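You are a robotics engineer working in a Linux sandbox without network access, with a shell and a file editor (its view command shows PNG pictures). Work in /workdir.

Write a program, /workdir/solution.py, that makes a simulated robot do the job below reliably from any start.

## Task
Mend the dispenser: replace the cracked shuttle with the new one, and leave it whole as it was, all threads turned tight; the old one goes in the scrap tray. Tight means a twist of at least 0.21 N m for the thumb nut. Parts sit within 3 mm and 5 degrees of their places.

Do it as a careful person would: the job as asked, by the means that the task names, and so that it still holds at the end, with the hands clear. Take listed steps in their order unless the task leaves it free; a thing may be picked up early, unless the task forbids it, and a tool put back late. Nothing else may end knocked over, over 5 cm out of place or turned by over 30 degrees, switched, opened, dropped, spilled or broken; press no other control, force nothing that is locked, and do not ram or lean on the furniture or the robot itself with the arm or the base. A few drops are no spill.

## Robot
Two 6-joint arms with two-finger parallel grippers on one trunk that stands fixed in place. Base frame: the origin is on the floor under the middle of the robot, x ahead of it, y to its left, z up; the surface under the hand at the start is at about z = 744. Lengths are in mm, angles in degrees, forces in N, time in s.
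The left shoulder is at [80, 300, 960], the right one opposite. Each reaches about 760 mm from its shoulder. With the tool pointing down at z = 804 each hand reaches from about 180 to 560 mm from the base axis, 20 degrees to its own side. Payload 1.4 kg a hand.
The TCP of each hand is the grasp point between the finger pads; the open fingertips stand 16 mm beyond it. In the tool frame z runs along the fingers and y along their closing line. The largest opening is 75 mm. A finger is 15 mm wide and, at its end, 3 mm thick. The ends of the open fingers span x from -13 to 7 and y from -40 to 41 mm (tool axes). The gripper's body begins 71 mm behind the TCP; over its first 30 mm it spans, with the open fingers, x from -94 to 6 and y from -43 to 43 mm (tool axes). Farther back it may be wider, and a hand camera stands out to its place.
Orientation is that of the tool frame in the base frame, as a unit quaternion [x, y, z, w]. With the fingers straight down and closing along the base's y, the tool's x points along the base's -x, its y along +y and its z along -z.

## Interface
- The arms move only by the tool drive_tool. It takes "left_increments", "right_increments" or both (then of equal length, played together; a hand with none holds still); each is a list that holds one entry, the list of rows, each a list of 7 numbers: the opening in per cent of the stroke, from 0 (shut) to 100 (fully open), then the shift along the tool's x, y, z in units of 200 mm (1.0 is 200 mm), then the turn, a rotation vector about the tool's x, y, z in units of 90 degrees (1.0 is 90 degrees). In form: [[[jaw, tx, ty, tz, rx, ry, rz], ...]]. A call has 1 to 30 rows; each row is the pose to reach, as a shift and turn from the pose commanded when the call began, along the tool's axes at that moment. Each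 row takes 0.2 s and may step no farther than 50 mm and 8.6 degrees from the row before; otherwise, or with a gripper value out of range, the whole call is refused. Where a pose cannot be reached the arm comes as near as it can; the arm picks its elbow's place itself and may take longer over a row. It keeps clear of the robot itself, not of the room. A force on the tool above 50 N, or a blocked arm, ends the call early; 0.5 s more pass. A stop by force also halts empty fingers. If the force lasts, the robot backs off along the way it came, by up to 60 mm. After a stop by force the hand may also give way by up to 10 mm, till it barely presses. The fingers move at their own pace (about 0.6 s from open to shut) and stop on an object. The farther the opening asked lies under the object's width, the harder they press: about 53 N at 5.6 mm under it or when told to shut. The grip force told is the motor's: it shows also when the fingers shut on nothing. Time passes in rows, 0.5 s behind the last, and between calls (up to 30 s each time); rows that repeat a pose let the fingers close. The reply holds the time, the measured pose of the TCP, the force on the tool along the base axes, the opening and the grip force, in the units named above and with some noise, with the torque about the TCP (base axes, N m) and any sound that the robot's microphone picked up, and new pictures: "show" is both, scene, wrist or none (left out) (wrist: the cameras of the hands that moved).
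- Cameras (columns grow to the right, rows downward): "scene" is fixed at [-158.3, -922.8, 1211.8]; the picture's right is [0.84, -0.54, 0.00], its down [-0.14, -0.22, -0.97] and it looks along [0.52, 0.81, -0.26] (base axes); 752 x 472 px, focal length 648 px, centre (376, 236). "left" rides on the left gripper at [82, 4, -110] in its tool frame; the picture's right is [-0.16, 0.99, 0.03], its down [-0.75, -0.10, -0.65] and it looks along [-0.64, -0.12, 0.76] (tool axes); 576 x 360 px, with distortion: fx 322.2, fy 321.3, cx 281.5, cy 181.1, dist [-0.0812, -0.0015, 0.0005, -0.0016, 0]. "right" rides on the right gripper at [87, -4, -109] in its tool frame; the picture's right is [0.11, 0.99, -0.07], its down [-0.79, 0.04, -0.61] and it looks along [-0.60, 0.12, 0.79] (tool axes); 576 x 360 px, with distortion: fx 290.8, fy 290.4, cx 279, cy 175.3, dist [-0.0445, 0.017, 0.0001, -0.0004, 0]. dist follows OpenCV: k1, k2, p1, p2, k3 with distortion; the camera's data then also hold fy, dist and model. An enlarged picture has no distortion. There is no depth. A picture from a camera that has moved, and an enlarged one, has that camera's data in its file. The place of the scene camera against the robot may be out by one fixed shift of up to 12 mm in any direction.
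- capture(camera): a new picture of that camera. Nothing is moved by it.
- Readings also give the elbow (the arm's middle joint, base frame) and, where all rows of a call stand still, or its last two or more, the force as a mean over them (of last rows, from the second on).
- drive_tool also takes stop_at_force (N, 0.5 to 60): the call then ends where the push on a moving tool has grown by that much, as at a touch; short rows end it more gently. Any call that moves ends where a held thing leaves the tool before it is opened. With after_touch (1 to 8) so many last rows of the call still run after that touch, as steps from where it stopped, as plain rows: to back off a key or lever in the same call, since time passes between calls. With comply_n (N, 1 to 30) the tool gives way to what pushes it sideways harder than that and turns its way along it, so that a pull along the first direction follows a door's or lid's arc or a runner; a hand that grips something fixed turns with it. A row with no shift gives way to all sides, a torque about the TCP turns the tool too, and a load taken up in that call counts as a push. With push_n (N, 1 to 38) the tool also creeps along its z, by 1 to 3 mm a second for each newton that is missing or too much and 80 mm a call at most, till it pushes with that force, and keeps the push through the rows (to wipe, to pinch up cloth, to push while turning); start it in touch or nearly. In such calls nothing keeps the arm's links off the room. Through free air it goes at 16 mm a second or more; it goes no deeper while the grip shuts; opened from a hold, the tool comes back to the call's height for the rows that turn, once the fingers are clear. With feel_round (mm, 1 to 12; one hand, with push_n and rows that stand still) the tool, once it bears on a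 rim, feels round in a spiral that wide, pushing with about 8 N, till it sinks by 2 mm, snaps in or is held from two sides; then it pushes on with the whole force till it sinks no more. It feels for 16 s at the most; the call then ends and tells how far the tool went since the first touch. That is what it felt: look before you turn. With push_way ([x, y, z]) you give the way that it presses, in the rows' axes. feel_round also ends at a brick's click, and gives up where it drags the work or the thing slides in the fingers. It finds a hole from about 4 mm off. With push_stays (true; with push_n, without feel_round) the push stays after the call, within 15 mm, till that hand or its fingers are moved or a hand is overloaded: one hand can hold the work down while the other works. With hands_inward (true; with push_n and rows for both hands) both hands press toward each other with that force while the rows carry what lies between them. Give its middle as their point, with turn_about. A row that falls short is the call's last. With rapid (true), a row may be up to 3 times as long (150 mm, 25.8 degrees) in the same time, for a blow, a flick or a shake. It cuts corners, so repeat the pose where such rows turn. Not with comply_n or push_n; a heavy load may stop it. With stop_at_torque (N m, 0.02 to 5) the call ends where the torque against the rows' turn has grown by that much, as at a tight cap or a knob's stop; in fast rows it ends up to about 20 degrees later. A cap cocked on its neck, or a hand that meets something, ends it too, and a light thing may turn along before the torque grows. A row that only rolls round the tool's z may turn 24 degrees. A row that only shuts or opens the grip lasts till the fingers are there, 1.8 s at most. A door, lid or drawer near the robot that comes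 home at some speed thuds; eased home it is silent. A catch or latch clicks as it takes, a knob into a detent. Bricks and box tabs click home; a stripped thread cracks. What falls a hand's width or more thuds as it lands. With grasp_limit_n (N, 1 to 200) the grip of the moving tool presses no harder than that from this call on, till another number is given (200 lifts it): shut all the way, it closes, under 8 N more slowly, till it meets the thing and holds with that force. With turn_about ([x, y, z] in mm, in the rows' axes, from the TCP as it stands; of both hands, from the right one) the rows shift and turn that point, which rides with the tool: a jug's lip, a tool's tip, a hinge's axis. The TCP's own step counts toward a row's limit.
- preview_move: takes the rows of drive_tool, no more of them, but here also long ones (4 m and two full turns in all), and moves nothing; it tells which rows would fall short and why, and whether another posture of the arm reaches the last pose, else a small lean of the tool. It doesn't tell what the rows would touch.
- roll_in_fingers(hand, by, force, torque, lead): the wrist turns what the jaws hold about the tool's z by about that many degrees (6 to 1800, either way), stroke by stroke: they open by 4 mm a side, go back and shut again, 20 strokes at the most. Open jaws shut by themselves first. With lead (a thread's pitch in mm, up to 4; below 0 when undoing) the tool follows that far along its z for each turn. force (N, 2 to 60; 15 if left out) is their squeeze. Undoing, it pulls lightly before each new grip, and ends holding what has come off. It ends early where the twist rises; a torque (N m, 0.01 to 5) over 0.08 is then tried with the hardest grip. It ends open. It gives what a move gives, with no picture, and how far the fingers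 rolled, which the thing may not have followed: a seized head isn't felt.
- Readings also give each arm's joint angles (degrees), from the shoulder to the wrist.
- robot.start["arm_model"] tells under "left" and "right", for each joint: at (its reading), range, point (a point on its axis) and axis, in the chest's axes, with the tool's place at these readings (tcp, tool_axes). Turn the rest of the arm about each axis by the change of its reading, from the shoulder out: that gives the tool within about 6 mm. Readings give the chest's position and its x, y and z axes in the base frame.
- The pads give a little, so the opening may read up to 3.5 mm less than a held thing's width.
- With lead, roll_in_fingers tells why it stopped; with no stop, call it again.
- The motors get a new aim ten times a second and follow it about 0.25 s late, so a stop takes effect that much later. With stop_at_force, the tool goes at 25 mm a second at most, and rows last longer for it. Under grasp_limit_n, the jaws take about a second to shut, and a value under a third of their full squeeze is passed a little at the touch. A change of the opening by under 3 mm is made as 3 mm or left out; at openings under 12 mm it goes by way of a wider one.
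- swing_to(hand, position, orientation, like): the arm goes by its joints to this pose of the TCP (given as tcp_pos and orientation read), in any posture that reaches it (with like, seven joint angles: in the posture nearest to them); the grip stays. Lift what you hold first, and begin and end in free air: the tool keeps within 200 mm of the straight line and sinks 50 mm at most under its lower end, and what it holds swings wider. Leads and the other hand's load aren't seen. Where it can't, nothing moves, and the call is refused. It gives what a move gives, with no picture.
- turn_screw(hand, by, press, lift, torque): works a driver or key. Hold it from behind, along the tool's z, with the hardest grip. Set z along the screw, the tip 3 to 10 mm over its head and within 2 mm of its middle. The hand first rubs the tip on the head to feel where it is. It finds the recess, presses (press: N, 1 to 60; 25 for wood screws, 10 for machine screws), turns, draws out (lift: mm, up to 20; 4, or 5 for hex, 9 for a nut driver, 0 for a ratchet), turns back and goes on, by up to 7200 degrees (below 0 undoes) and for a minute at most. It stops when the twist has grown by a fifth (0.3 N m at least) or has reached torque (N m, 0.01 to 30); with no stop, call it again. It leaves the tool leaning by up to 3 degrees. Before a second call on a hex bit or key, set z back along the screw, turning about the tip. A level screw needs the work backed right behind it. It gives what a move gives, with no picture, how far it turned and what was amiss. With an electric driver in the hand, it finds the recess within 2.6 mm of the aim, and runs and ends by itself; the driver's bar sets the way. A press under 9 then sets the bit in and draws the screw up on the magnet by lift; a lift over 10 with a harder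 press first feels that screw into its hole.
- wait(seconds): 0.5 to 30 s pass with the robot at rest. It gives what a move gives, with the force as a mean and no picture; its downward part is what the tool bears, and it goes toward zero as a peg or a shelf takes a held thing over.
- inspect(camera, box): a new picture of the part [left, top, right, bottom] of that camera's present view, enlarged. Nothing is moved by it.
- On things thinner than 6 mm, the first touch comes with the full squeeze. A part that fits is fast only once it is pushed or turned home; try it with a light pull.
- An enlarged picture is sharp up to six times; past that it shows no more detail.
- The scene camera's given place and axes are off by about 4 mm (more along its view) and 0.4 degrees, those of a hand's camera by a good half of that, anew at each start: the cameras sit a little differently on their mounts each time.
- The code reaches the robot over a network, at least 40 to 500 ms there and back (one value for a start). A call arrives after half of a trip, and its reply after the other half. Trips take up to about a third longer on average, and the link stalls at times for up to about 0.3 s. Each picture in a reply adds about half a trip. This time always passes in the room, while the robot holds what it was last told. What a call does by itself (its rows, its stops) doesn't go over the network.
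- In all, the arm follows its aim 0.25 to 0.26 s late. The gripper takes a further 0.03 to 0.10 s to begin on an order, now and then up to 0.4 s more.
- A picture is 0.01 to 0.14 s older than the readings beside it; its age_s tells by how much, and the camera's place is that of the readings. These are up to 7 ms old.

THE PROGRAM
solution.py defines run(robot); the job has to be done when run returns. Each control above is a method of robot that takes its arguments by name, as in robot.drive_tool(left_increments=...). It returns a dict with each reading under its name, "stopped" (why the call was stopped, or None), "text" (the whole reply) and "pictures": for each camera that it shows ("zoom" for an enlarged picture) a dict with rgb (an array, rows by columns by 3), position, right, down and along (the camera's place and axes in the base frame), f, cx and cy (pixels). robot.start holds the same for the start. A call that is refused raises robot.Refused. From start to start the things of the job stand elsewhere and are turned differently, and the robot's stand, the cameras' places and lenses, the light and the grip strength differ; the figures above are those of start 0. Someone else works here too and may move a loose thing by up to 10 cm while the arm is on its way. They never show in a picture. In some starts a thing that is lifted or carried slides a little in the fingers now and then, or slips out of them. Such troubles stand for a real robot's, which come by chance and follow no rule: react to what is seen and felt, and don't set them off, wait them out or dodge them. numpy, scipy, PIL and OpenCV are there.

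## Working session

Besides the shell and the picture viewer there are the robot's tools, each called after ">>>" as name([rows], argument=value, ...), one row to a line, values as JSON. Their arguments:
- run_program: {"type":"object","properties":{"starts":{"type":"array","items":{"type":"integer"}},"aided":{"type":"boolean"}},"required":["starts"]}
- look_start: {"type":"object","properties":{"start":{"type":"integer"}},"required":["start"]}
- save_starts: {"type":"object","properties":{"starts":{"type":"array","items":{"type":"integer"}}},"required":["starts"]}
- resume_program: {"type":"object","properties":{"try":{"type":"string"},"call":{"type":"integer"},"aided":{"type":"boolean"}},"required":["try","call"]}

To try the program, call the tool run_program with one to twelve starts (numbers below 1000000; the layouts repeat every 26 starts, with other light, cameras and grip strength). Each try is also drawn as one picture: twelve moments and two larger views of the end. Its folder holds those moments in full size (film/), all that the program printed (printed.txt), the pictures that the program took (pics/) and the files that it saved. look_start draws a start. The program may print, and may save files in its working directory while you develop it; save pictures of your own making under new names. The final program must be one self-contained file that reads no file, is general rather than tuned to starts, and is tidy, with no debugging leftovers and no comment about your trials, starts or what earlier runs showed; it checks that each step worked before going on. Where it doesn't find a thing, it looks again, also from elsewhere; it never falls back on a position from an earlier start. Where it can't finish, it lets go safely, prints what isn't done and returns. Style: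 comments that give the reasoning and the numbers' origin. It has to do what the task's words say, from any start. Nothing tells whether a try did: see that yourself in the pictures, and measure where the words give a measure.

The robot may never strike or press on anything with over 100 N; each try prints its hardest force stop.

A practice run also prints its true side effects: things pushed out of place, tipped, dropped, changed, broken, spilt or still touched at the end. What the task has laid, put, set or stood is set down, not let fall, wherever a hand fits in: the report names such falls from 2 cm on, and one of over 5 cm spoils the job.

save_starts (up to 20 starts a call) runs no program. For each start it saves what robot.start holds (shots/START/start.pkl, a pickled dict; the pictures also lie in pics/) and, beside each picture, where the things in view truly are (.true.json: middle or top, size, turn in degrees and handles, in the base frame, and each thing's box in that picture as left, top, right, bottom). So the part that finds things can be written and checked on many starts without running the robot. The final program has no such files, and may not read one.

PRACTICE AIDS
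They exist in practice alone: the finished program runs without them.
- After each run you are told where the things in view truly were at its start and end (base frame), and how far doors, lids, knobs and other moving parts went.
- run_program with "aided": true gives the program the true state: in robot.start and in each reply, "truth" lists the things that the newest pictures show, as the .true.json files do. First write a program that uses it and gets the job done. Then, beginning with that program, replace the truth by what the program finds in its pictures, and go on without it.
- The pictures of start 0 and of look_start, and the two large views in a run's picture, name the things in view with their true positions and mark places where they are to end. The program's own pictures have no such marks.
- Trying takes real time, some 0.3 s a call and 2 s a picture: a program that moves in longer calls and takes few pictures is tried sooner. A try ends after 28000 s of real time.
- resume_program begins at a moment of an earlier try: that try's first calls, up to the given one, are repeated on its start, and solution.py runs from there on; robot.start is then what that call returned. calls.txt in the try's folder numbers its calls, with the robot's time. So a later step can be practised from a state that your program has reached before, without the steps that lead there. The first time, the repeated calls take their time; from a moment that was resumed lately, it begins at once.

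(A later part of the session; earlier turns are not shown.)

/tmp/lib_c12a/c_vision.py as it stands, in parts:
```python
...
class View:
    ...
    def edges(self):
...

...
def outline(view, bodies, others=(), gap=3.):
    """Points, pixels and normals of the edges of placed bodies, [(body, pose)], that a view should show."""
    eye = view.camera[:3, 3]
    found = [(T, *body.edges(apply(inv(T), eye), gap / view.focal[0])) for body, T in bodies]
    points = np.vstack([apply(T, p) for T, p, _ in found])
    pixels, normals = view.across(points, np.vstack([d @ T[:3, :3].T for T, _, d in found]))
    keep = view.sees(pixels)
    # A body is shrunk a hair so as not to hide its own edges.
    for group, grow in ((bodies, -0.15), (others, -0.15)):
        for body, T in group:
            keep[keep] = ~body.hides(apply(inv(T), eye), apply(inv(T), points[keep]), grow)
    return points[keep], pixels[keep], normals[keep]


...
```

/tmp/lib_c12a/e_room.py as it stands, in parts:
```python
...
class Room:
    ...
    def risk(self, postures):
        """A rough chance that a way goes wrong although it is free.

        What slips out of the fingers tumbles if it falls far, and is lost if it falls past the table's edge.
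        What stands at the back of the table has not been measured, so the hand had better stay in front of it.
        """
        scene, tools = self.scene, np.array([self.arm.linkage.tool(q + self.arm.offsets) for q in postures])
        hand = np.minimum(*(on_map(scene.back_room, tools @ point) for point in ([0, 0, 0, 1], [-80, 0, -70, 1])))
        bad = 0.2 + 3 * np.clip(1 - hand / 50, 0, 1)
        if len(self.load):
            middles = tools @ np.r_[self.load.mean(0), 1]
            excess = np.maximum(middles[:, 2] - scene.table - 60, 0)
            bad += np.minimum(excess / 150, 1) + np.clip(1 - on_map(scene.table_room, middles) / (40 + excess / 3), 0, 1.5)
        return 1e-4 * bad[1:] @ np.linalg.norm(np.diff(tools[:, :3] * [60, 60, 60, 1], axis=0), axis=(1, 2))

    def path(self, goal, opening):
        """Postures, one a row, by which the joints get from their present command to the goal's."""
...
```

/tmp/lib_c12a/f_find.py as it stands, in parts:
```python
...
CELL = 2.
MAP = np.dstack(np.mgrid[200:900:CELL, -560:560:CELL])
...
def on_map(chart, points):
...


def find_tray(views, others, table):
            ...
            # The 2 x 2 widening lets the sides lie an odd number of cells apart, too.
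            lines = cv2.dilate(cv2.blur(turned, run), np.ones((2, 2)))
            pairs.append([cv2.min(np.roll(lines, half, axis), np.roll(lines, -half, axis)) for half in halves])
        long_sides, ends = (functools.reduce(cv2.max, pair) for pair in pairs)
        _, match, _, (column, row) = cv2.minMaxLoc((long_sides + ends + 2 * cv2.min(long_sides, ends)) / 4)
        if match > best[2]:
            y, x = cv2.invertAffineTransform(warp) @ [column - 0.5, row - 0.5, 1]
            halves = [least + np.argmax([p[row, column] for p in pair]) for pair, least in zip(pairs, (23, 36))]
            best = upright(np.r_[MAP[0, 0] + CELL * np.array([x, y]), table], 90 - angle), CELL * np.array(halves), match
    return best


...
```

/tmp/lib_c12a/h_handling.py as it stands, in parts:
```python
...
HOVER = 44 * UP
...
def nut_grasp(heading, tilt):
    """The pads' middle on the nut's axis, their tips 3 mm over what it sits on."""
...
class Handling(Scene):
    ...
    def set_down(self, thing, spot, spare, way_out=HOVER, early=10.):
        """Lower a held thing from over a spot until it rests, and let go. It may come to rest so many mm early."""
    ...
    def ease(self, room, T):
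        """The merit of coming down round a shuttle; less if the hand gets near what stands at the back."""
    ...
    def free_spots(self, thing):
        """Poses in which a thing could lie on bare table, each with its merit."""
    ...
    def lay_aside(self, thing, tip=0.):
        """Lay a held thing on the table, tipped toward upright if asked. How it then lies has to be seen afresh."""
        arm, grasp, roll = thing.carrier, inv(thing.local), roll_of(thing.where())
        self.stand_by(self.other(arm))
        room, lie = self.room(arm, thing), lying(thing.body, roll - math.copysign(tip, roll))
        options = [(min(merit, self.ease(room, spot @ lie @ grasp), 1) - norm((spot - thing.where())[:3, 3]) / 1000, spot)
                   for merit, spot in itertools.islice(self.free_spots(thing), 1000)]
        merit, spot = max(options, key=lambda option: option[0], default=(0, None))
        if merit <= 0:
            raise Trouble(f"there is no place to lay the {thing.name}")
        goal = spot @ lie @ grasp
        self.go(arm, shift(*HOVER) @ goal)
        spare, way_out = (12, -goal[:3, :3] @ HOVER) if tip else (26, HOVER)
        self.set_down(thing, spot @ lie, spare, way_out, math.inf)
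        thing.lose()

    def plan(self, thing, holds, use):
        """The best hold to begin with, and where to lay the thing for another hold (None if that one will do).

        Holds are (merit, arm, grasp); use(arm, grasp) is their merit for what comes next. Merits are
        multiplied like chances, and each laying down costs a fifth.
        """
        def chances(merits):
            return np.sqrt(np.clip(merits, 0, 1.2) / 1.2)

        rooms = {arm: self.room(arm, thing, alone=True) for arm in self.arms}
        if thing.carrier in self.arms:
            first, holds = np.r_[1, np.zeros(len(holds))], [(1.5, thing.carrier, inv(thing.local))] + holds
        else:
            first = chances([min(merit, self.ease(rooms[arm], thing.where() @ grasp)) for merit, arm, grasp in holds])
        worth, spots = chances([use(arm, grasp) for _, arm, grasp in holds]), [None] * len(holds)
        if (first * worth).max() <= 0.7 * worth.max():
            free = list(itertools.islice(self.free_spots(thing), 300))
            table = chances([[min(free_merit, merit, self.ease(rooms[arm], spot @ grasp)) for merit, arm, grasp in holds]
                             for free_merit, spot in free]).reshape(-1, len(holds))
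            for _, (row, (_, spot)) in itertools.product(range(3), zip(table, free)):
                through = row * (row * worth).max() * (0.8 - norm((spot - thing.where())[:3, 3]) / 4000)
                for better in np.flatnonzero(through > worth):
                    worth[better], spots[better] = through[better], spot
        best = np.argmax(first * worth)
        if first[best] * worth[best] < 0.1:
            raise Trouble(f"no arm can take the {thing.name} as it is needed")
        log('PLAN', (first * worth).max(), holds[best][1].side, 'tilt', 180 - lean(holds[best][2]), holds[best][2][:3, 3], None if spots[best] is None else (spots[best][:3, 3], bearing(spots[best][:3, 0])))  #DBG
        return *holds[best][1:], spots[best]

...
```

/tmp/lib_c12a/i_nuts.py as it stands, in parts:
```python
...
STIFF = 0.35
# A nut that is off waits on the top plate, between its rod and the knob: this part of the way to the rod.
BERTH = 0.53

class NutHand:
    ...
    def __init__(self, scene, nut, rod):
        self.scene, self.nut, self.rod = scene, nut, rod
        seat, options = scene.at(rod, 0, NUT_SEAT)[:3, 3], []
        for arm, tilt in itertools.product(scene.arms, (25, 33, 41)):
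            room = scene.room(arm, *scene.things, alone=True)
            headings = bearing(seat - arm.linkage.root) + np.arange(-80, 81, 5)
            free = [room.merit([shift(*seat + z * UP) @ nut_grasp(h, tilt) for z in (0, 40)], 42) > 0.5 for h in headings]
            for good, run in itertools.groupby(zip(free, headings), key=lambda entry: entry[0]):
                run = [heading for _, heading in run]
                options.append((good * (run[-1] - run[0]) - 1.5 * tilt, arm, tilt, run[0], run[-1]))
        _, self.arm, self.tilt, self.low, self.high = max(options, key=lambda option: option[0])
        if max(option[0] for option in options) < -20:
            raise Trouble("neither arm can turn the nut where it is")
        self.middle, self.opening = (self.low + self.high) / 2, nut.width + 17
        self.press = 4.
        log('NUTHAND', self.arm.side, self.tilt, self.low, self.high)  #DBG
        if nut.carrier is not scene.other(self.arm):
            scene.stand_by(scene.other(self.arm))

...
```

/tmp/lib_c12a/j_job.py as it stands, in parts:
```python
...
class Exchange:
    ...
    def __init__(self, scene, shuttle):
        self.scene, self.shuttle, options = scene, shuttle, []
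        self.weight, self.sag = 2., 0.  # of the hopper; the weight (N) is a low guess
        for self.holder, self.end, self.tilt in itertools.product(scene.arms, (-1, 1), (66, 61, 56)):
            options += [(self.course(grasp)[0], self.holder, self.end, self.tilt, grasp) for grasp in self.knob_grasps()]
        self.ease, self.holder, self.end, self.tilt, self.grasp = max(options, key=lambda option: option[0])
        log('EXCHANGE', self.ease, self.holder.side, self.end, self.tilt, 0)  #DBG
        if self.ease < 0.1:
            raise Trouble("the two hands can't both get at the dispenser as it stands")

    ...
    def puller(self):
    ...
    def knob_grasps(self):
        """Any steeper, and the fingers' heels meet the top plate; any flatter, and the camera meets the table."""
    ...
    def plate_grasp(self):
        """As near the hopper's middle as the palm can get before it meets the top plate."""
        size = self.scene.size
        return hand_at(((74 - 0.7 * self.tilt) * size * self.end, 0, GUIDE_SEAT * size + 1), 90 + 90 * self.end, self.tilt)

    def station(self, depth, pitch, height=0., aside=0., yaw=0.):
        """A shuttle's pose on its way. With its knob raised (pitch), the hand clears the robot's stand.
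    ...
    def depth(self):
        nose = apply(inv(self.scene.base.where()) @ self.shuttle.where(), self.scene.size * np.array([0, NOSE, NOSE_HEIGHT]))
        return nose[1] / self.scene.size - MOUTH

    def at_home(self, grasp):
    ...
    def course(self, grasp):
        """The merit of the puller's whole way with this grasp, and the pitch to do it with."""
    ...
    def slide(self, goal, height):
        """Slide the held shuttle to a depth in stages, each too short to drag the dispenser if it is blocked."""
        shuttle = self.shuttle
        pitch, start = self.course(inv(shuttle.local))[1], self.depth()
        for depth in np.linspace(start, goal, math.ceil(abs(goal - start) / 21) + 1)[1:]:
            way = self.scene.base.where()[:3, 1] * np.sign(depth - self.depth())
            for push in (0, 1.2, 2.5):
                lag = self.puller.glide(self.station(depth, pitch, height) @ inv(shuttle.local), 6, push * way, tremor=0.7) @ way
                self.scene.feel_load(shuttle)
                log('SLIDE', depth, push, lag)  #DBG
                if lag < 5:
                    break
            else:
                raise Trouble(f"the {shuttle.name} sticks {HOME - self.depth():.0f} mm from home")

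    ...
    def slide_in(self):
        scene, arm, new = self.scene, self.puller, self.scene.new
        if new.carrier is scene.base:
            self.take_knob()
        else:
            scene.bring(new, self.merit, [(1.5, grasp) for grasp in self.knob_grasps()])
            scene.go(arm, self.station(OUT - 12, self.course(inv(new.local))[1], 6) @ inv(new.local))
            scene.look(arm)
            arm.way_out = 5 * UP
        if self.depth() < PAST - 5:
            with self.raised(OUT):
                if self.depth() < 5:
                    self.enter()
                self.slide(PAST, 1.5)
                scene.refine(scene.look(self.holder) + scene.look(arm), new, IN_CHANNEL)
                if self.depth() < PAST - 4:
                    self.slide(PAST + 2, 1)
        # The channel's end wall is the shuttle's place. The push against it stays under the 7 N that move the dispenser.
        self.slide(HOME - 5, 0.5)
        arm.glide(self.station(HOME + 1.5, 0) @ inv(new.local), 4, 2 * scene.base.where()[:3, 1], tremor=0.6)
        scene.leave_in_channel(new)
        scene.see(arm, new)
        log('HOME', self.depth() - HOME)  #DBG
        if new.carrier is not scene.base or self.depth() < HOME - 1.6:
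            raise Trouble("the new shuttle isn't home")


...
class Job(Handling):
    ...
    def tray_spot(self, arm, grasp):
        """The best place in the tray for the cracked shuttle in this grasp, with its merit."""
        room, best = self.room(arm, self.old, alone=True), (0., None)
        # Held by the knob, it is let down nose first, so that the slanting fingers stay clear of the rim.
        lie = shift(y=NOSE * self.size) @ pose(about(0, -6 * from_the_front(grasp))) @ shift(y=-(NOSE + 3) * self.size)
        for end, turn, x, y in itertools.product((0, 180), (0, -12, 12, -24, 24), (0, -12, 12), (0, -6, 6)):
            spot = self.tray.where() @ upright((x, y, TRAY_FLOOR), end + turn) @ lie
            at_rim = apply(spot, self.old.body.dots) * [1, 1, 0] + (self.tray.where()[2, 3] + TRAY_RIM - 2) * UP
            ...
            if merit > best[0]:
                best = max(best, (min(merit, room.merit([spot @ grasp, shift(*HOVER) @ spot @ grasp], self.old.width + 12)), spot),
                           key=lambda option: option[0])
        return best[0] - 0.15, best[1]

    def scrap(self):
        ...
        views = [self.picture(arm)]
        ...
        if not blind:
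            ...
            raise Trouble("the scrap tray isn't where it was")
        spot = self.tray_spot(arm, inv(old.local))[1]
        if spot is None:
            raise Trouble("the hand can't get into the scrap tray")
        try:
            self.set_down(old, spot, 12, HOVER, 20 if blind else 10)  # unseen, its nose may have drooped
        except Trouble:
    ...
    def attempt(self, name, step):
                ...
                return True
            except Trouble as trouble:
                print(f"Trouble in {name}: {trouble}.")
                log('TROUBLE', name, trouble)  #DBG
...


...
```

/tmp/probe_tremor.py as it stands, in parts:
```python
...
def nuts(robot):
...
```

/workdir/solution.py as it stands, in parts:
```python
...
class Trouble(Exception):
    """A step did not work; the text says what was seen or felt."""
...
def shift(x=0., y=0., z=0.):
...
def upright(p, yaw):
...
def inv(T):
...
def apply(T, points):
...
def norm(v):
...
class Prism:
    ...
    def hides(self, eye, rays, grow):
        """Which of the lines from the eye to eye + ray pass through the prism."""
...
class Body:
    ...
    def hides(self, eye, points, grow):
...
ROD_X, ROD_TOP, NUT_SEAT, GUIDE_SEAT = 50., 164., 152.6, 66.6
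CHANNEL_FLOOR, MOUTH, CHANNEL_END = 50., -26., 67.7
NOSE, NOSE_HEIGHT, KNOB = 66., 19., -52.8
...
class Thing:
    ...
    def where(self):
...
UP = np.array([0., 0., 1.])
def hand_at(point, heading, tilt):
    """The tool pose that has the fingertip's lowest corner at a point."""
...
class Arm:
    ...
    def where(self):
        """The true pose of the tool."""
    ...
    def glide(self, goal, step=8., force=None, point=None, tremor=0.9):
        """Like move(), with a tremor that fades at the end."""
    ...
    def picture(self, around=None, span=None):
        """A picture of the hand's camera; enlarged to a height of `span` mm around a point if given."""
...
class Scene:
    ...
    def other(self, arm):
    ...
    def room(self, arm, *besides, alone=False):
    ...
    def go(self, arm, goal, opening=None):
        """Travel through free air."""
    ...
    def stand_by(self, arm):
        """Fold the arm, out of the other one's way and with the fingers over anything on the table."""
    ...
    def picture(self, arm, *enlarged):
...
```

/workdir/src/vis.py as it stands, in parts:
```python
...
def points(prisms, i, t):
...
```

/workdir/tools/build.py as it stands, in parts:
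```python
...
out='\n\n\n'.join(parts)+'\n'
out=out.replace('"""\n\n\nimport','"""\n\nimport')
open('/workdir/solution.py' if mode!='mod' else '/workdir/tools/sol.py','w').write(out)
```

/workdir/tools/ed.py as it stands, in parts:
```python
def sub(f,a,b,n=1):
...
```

```bash
cd /workdir && grep -n "refine new" runs/034_start160/log.txt; grep -n "refine new shuttle 0.3" -B8 -A8 runs/034_start160/log.txt | cut -c1-170; sed -n 95,187p lib/b_shapes.py
```

```text
443:    refine new shuttle 0.8 [-0.43  0.23 -0.61  0.88  0.64  0.21]
449:    refine new shuttle 0.88 [-0.3   1.46 -0.37  0.5  -0.15  0.07]
475:    refine new shuttle 0.72 [ 0.03 -1.81  0.5  -0.49 -0.65 -0.2 ]
565:    refine new shuttle 0.37 [ 0.29  3.01  0.53  0.48 -0.   -0.08]
585:    refine new shuttle 0.81 [ 0.2   1.87  0.03  0.19 -0.    0.09]
557-    SLIDE 51.99 0 0.47
558-    #248 drive R 10r rapid=True t543.4 p[388.9,174.0,819.0] F[0.5,0.0,-0.7] M[-0.01,0.05,0.0] w32.4 g60.7 
559-      glide miss [-0.88  0.85  1.47  0.4  -0.38 -0.04]
560-    SLIDE 69.0 0 -0.63
561-    #249 cap left
562-    look left 0.82 res [-0.97  1.77 -2.36  0.4   0.27  0.58] moved [1.96 0.58]
563-    #250 cap right
564-    look right 0.83 res [-3.97 -0.98  0.32 -0.92  1.33  0.26] moved [3.55 0.25]
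565:    refine new shuttle 0.37 [ 0.29  3.01  0.53  0.48 -0.   -0.08]
566-    #251 drive L 30r rapid=True t550.4 p[460.4,226.2,821.9] F[0.2,-1.3,-1.9] M[0.08,0.06,0.12] w52.8 g59.8 
567-    #252 drive L 13r rapid=True t553.7 p[460.0,225.8,820.3] F[4.5,2.7,-1.7] M[-0.08,0.09,0.02] w52.8 g59.9 
568-    LOWERED 0.3
569-    #253 drive L 2r rapid=True t554.8 p[459.5,226.2,819.9] F[-0.1,0.4,-0.2] M[-0.01,0.03,0.04] w68.0 g0.0 
570-    #254 drive L 4r rapid=True t556.2 p[445.5,270.1,839.1] F[-2.5,-2.5,0.7] M[0.06,0.02,0.05] w68.0 g0.1 
571-    path 2 1.0 [ 19.34 476.12  38.51 476.33] 0.68 0
572-    #255 drive L 11r rapid=True t559.0 p[253.9,388.5,1020.7] F[0.9,-0.5,-1.4] M[-0.01,-0.02,-0.08] w68.0 g0.1 
573-    #256 drive R 7r rapid=True t560.9 p[396.8,172.5,818.4] F[-3.1,-2.5,-1.3] M[0.06,-0.04,-0.05] w32.4 g59.8 
class Parts:
    """The dispenser's parts. The figures are the product's proportions, measured in enlarged pictures
    and stated for a plate length of 126 mm; `size` is this specimen's multiple of that.

    Dispenser frame: origin on the table under the hopper, x along the plates, y away from the bead cup.
    A nut's origin is the middle of its underside, a shuttle's the point of its underside that
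    belongs under the hopper.
    """

    def __init__(self, size):
        self.size = size
        rods = [Prism(disc(2.9, x), 66.5, 163.6) for x in (-50, 50)]
        plate = rect(-63, 63, -26, 26, 5.4)
        self.base = Body([Prism(rect(-66.7, 66.7, -86.8, 75.6), 3.5, 9.8),
                          Prism(rect(-29.7, 29.7, -78.4, -26), 9.8, 21.7),
                          Prism(rect(-27.4, 27.4, -76, -27), 9.8, 21.7, hole=True),
                          Prism(rect(-62.8, 62.8, -25.9, 72), 9.8, 49.6),
                          Prism(rect(-62.8, -16.9, -25.9, 72), 49.6, 66.5, seam=False),
                          Prism(rect(16.9, 62.8, -25.9, 72), 49.6, 66.5, seam=False)] + rods, size)
        self.guide = Body([Prism(plate, 66.6, 74.6)], size)
        self.top = Body([Prism(plate, 144.9, 152.6), Prism(disc(8.8), 152.6, 170.1),
                         Prism(disc(24.5), 74.6, 144.9)], size)
        self.nut = Body([Prism(disc(8), 0, 4), Prism(disc(12.5), 4, 15),
                         Prism(disc(3.6), 0, 15, hole=True)], size)
        self.shuttle = Body([Prism(rect(-16, 16, -46, 66), 0, 15.8),
                             Prism(rect(-15.6, 15.6, -59.5, -46.2), 0.3, 29.4),
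                             Prism(rect(-15.9, 15.9, 58.2, 66), 15.8, 27.5, seam=False),
                             Prism(disc(6), 0, 15.8, hole=True)], size)


# Landmarks in the same frames and at the same size.
ROD_X, ROD_TOP, NUT_SEAT, GUIDE_SEAT = 50., 164., 152.6, 66.6
CHANNEL_FLOOR, MOUTH, CHANNEL_END = 50., -26., 67.7
NOSE, NOSE_HEIGHT, KNOB = 66., 19., -52.8
NUT_WIDTH, PLATE_WIDTH = 25., 52.
SHUTTLE_WIDTH, KNOB_WIDTH, BAR_HEIGHT = 32., 13.3, 15.8
TRAY_RIM, TRAY_FLOOR = 30., 4.


def spun(body, angle):
    """A shuttle rolled about the long axis of its bar."""
    middle = shift(z=BAR_HEIGHT / 2 * body.size)
    return middle @ pose(about(1, angle)) @ inv(middle)


def lying(body, angle):
    """A body's pose on the plane z = 0, rolled by an angle. A fallen shuttle may lie on its side or back."""
    return shift(z=-apply(spun(body, angle), body.starts)[:, 2].min()) @ spun(body, angle)


def roll_of(T):
    """How far a thing is rolled about its y, to the nearest quarter turn."""
    return wrap(90 * round(bearing((T[2, 2], -T[2, 0])) / 90))


def tray_body(half_width, half_length, height):
    """Four walls, 3 mm thick."""
    w, n = half_width, half_length
    walls = [rect(x - 1.5, x + 1.5, -n, n) for x in (-w, w)] + [rect(-w, w, y - 1.5, y + 1.5) for y in (-n, n)]
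    return Body([Prism(wall, 0, height) for wall in walls] + [Prism(rect(-w, w, -n, n), 0, 1.)])


class Thing:
    """A body, and where it is believed to be: on a carrier (a thing or a hand), on the table, or unknown."""

    def __init__(self, name, carrier=None, local=None, colour=None):
        self.name, self.carrier, self.local, self.colour = name, carrier, local, colour
        self.body, self.width, self.last_seen = None, None, None

    def known(self):
        return self.local is not None and (not isinstance(self.carrier, Thing) or self.carrier.known())

    def where(self):
        return self.local if self.carrier is None else self.carrier.where() @ self.local

    def put(self, T, carrier=None):
        self.carrier, self.local = carrier, T if carrier is None else inv(carrier.where()) @ T

    @contextlib.contextmanager
    def supposed(self, T):
        """For planning: believe for a while that the thing is at T."""
        believed = self.carrier, self.local
        self.put(T)
        try:
            yield
        finally:
            self.carrier, self.local = believed

    def lose(self):
        self.last_seen, self.carrier, self.local = self.where(), None, None

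    def placed(self):
        return self.body, self.where()
```

```bash
cd /workdir && cat > lib/0_header.py <<'EOF'
"""Mend the bead dispenser: exchange its cracked shuttle for the new one.

The shuttle runs in a channel under the hopper, and a stop on its nose keeps it there. The hopper stands
between two plates on two threaded rods and is clamped by two thumb nuts. So the robot

1. finds the things, and turns the dispenser if both hands can't get at it as it stands;
2. unscrews both nuts and parks them on the top plate;
3. raises the hopper along its rods with one hand, draws the cracked shuttle out with the other, lowers the
   hopper again and lays that shuttle in the scrap tray;
4. slides the new shuttle home in the same way;
5. screws the nuts back on, turns the dispenser back, and tightens the nuts by turns.

The arms are soft and are read some millimetres off, while the parts fit to about one. So every close move is
preceded by a picture of the hand's camera, to which the known outlines of the parts are fitted. Each step
checks its result by sight, by the fingers' opening or by the arm's lag, and raises Trouble if it is amiss;
the step is then taken up again from wherever the things are.

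Lengths are in mm, angles in degrees and forces in N; poses are in the robot's base frame unless said otherwise.
"""
EOF
cat > /tmp/e1.py <<'EOF'
import sys; sys.path.insert(0,'/workdir/tools')
from ed import *
sub('c_vision.py','''    # A body is shrunk a hair so as not to hide its own edges.
    for group, grow in ((bodies, -0.15), (others, -0.15)):
        for body, T in group:
            keep[keep] = ~body.hides(apply(inv(T), eye), apply(inv(T), points[keep]), grow)
''','''    for body, T in (*bodies, *others):
        # A body is shrunk a hair so as not to hide its own edges.
        keep[keep] = ~body.hides(apply(inv(T), eye), apply(inv(T), points[keep]), -0.15)
''')
sub('e_room.py','''            bad += np.minimum(excess / 150, 1) + np.clip(1 - on_map(scene.table_room, middles) / (40 + excess / 3), 0, 1.5)
''','''            near_edge = np.clip(1 - on_map(scene.table_room, middles) / (40 + excess / 3), 0, 1.5)
            bad += np.minimum(excess / 150, 1) + near_edge
''')
sub('f_find.py','''            best = upright(np.r_[MAP[0, 0] + CELL * np.array([x, y]), table], 90 - angle), CELL * np.array(halves), match
''','''            middle = MAP[0, 0] + CELL * np.array([x, y])
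            best = upright((*middle, table), 90 - angle), CELL * np.array(halves), match
''')
sub('h_handling.py','''        options = [(min(merit, self.ease(room, spot @ lie @ grasp), 1) - norm((spot - thing.where())[:3, 3]) / 1000, spot)
                   for merit, spot in itertools.islice(self.free_spots(thing), 1000)]
''','''        options = []
        for merit, spot in itertools.islice(self.free_spots(thing), 1000):
            distance = norm((spot - thing.where())[:3, 3])
            options.append((min(merit, self.ease(room, spot @ lie @ grasp), 1) - distance / 1000, spot))
''')
sub('h_handling.py','''            table = chances([[min(free_merit, merit, self.ease(rooms[arm], spot @ grasp)) for merit, arm, grasp in holds]
                             for free_merit, spot in free]).reshape(-1, len(holds))
''','''            table = chances([[min(roomy, merit, self.ease(rooms[arm], spot @ grasp)) for merit, arm, grasp in holds]
                             for roomy, spot in free]).reshape(-1, len(holds))
''')
sub('i_nuts.py','''            free = [room.merit([shift(*seat + z * UP) @ nut_grasp(h, tilt) for z in (0, 40)], 42) > 0.5 for h in headings]
''','''            free = [room.merit([shift(*seat + z * UP) @ nut_grasp(heading, tilt) for z in (0, 40)], 42) > 0.5
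                    for heading in headings]
''')
sub('i_nuts.py','''# A nut that is off waits on the top plate, between its rod and the knob: this part of the way to the rod.
''','''# A nut that is off waits on the top plate, between the peg in the middle and its rod: this part of the way out.
''')
sub('j_job.py','''            options += [(self.course(grasp)[0], self.holder, self.end, self.tilt, grasp) for grasp in self.knob_grasps()]
''','''            for grasp in self.knob_grasps():
                options.append((self.course(grasp)[0], self.holder, self.end, self.tilt, grasp))
''')
sub('j_job.py','''        size = self.scene.size
        return hand_at(((74 - 0.7 * self.tilt) * size * self.end, 0, GUIDE_SEAT * size + 1), 90 + 90 * self.end, self.tilt)
''','''        point = self.scene.size * np.array([(74 - 0.7 * self.tilt) * self.end, 0, GUIDE_SEAT]) + UP
        return hand_at(point, 90 + 90 * self.end, self.tilt)
''')
sub('j_job.py','''        nose = apply(inv(self.scene.base.where()) @ self.shuttle.where(), self.scene.size * np.array([0, NOSE, NOSE_HEIGHT]))
        return nose[1] / self.scene.size - MOUTH
''','''        size, T = self.scene.size, inv(self.scene.base.where()) @ self.shuttle.where()
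        return apply(T, [0, NOSE * size, NOSE_HEIGHT * size])[1] / size - MOUTH
''')
sub('j_job.py','''            for push in (0, 1.2, 2.5):
                lag = self.puller.glide(self.station(depth, pitch, height) @ inv(shuttle.local), 6, push * way, tremor=0.7) @ way
''','''            aim = self.station(depth, pitch, height) @ inv(shuttle.local)
            for push in (0, 1.2, 2.5):
                lag = self.puller.glide(aim, 6, push * way, tremor=0.7) @ way
''')
sub('j_job.py','''        # The channel's end wall is the shuttle's place. The push against it stays under the 7 N that move the dispenser.
''','''        # Its place is at the channel's end wall. The push there stays under the 7 N that move the dispenser.
''')
sub('j_job.py','''                best = max(best, (min(merit, room.merit([spot @ grasp, shift(*HOVER) @ spot @ grasp], self.old.width + 12)), spot),
                           key=lambda option: option[0])
''','''                merit = min(merit, room.merit([spot @ grasp, shift(*HOVER) @ spot @ grasp], self.old.width + 12))
                best = max(best, (merit, spot), key=lambda option: option[0])
''')
sub('j_job.py','''        self.stand_by(self.other(arm))
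        self.go(arm, shift(*HOVER) @ self.tray_spot(arm, inv(old.local))[1] @ inv(old.local))
        views = [self.picture(arm)]
''','''
        def spot():
            T = self.tray_spot(arm, inv(old.local))[1]
            if T is None:
                raise Trouble("the hand can't get into the scrap tray")
            return T

        self.stand_by(self.other(arm))
        self.go(arm, shift(*HOVER) @ spot() @ inv(old.local))
        views = [self.picture(arm)]
''')
sub('j_job.py','''        spot = self.tray_spot(arm, inv(old.local))[1]
        if spot is None:
            raise Trouble("the hand can't get into the scrap tray")
        try:
            self.set_down(old, spot, 12,''','''        try:
            self.set_down(old, spot(), 12,''')
EOF
python3 /tmp/e1.py && grep -c "key=lambda option: option\[0\]\|key=lambda found: found\[0\]\|key=lambda entry: entry\[0\]\|key=lambda lie" lib/*.py; python3 tools/build.py final && python3 - <<'EOF'
import ast,collections,re
s=open('/workdir/solution.py').read(); t=ast.parse(s)
names=collections.Counter()
for n in ast.walk(t):
    if isinstance(n,ast.Name) and isinstance(n.ctx,ast.Load): names[n.id]+=1
    if isinstance(n,ast.Attribute) and isinstance(n.ctx,ast.Load): names[n.attr]+=1
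for n in ast.walk(t):
    if isinstance(n,(ast.FunctionDef,ast.ClassDef)) and not names[n.name] and not n.name.startswith('__'): print('unused def',n.name,n.lineno)
    if isinstance(n,ast.Attribute) and isinstance(n.ctx,ast.Store) and not names[n.attr]: print('unused attr',n.attr,n.lineno)
    if isinstance(n,(ast.Import,ast.ImportFrom)):
        for a in n.names:
            if not names[a.asname or a.name]: print('unused import',a.name)
for n in t.body:
    if isinstance(n,ast.Assign):
        for m in ast.walk(n):
            if isinstance(m,ast.Name) and isinstance(m.ctx,ast.Store) and not names[m.id]: print('unused const',m.id)
import builtins
glob={n.name for n in t.body if isinstance(n,(ast.FunctionDef,ast.ClassDef))}|{m.id for n in t.body if isinstance(n,ast.Assign) for m in ast.walk(n) if isinstance(m,ast.Name) and isinstance(m.ctx,ast.Store)}|{(a.asname or a.name) for n in t.body if isinstance(n,(ast.Import,ast.ImportFrom)) for a in n.names}|set(dir(builtins))
def top(n):
    for c in n.body:
        if isinstance(c,ast.FunctionDef): yield c
        elif isinstance(c,ast.ClassDef): yield from top(c)
for f in top(t):
    st={m.id for m in ast.walk(f) if isinstance(m,ast.Name) and isinstance(m.ctx,ast.Store)}|{m.arg for m in ast.walk(f) if isinstance(m,ast.arg)}|{m.name for m in ast.walk(f) if isinstance(m,(ast.FunctionDef,ast.ExceptHandler)) and m is not f}
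    ld={m.id for m in ast.walk(f) if isinstance(m,ast.Name) and isinstance(m.ctx,ast.Load)}
    u=st-ld-{'_','self',None}
    if u: print(f.name,'unused',u)
    if ld-st-glob: print(f.name,'undefined',ld-st-glob)
EOF
awk 'length>120' solution.py; wc -l solution.py
```

```text
lib/0_header.py:0
lib/a_geometry.py:0
lib/b_shapes.py:0
lib/c_vision.py:0
lib/d_arm.py:0
lib/debug.py:0
lib/e_room.py:0
lib/f_find.py:0
lib/g_scene.py:3
lib/h_handling.py:1
lib/i_nuts.py:2
lib/j_job.py:4
rise undefined {'rise'}
2511 solution.py
```

```bash
cd /workdir && cat > /tmp/e2.py <<'EOF'
import sys; sys.path.insert(0,'/workdir/tools')
from ed import *
sub('j_job.py','''            except Trouble as trouble:
                print(f"Trouble in {name}''','''            except (Trouble, ValueError, cv2.error) as trouble:  # the latter two from a fit with nothing to go by
                print(f"Trouble in {name}''')
EOF
python3 /tmp/e2.py; python3 tools/build.py dev src/dev.py /tmp/cfg.py; ls runs | grep -E "^03[3-7]" | sed 's/_start/ /' | awk '{a[$1]=a[$1]" "($2%26)} END{for(k in a) print k,a[k]}' | sort; df -h /workdir | tail -1; du -sh runs
```

```text
033  23 3 7 9 12 15
034  24 25 0 1 2 4 10 23 3 9 12 15
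036  9
037  5 6 8 11 13 18 20 24 2 23 12 15
/dev/vda        252G   13G   69G  16% /
12G	runs
```

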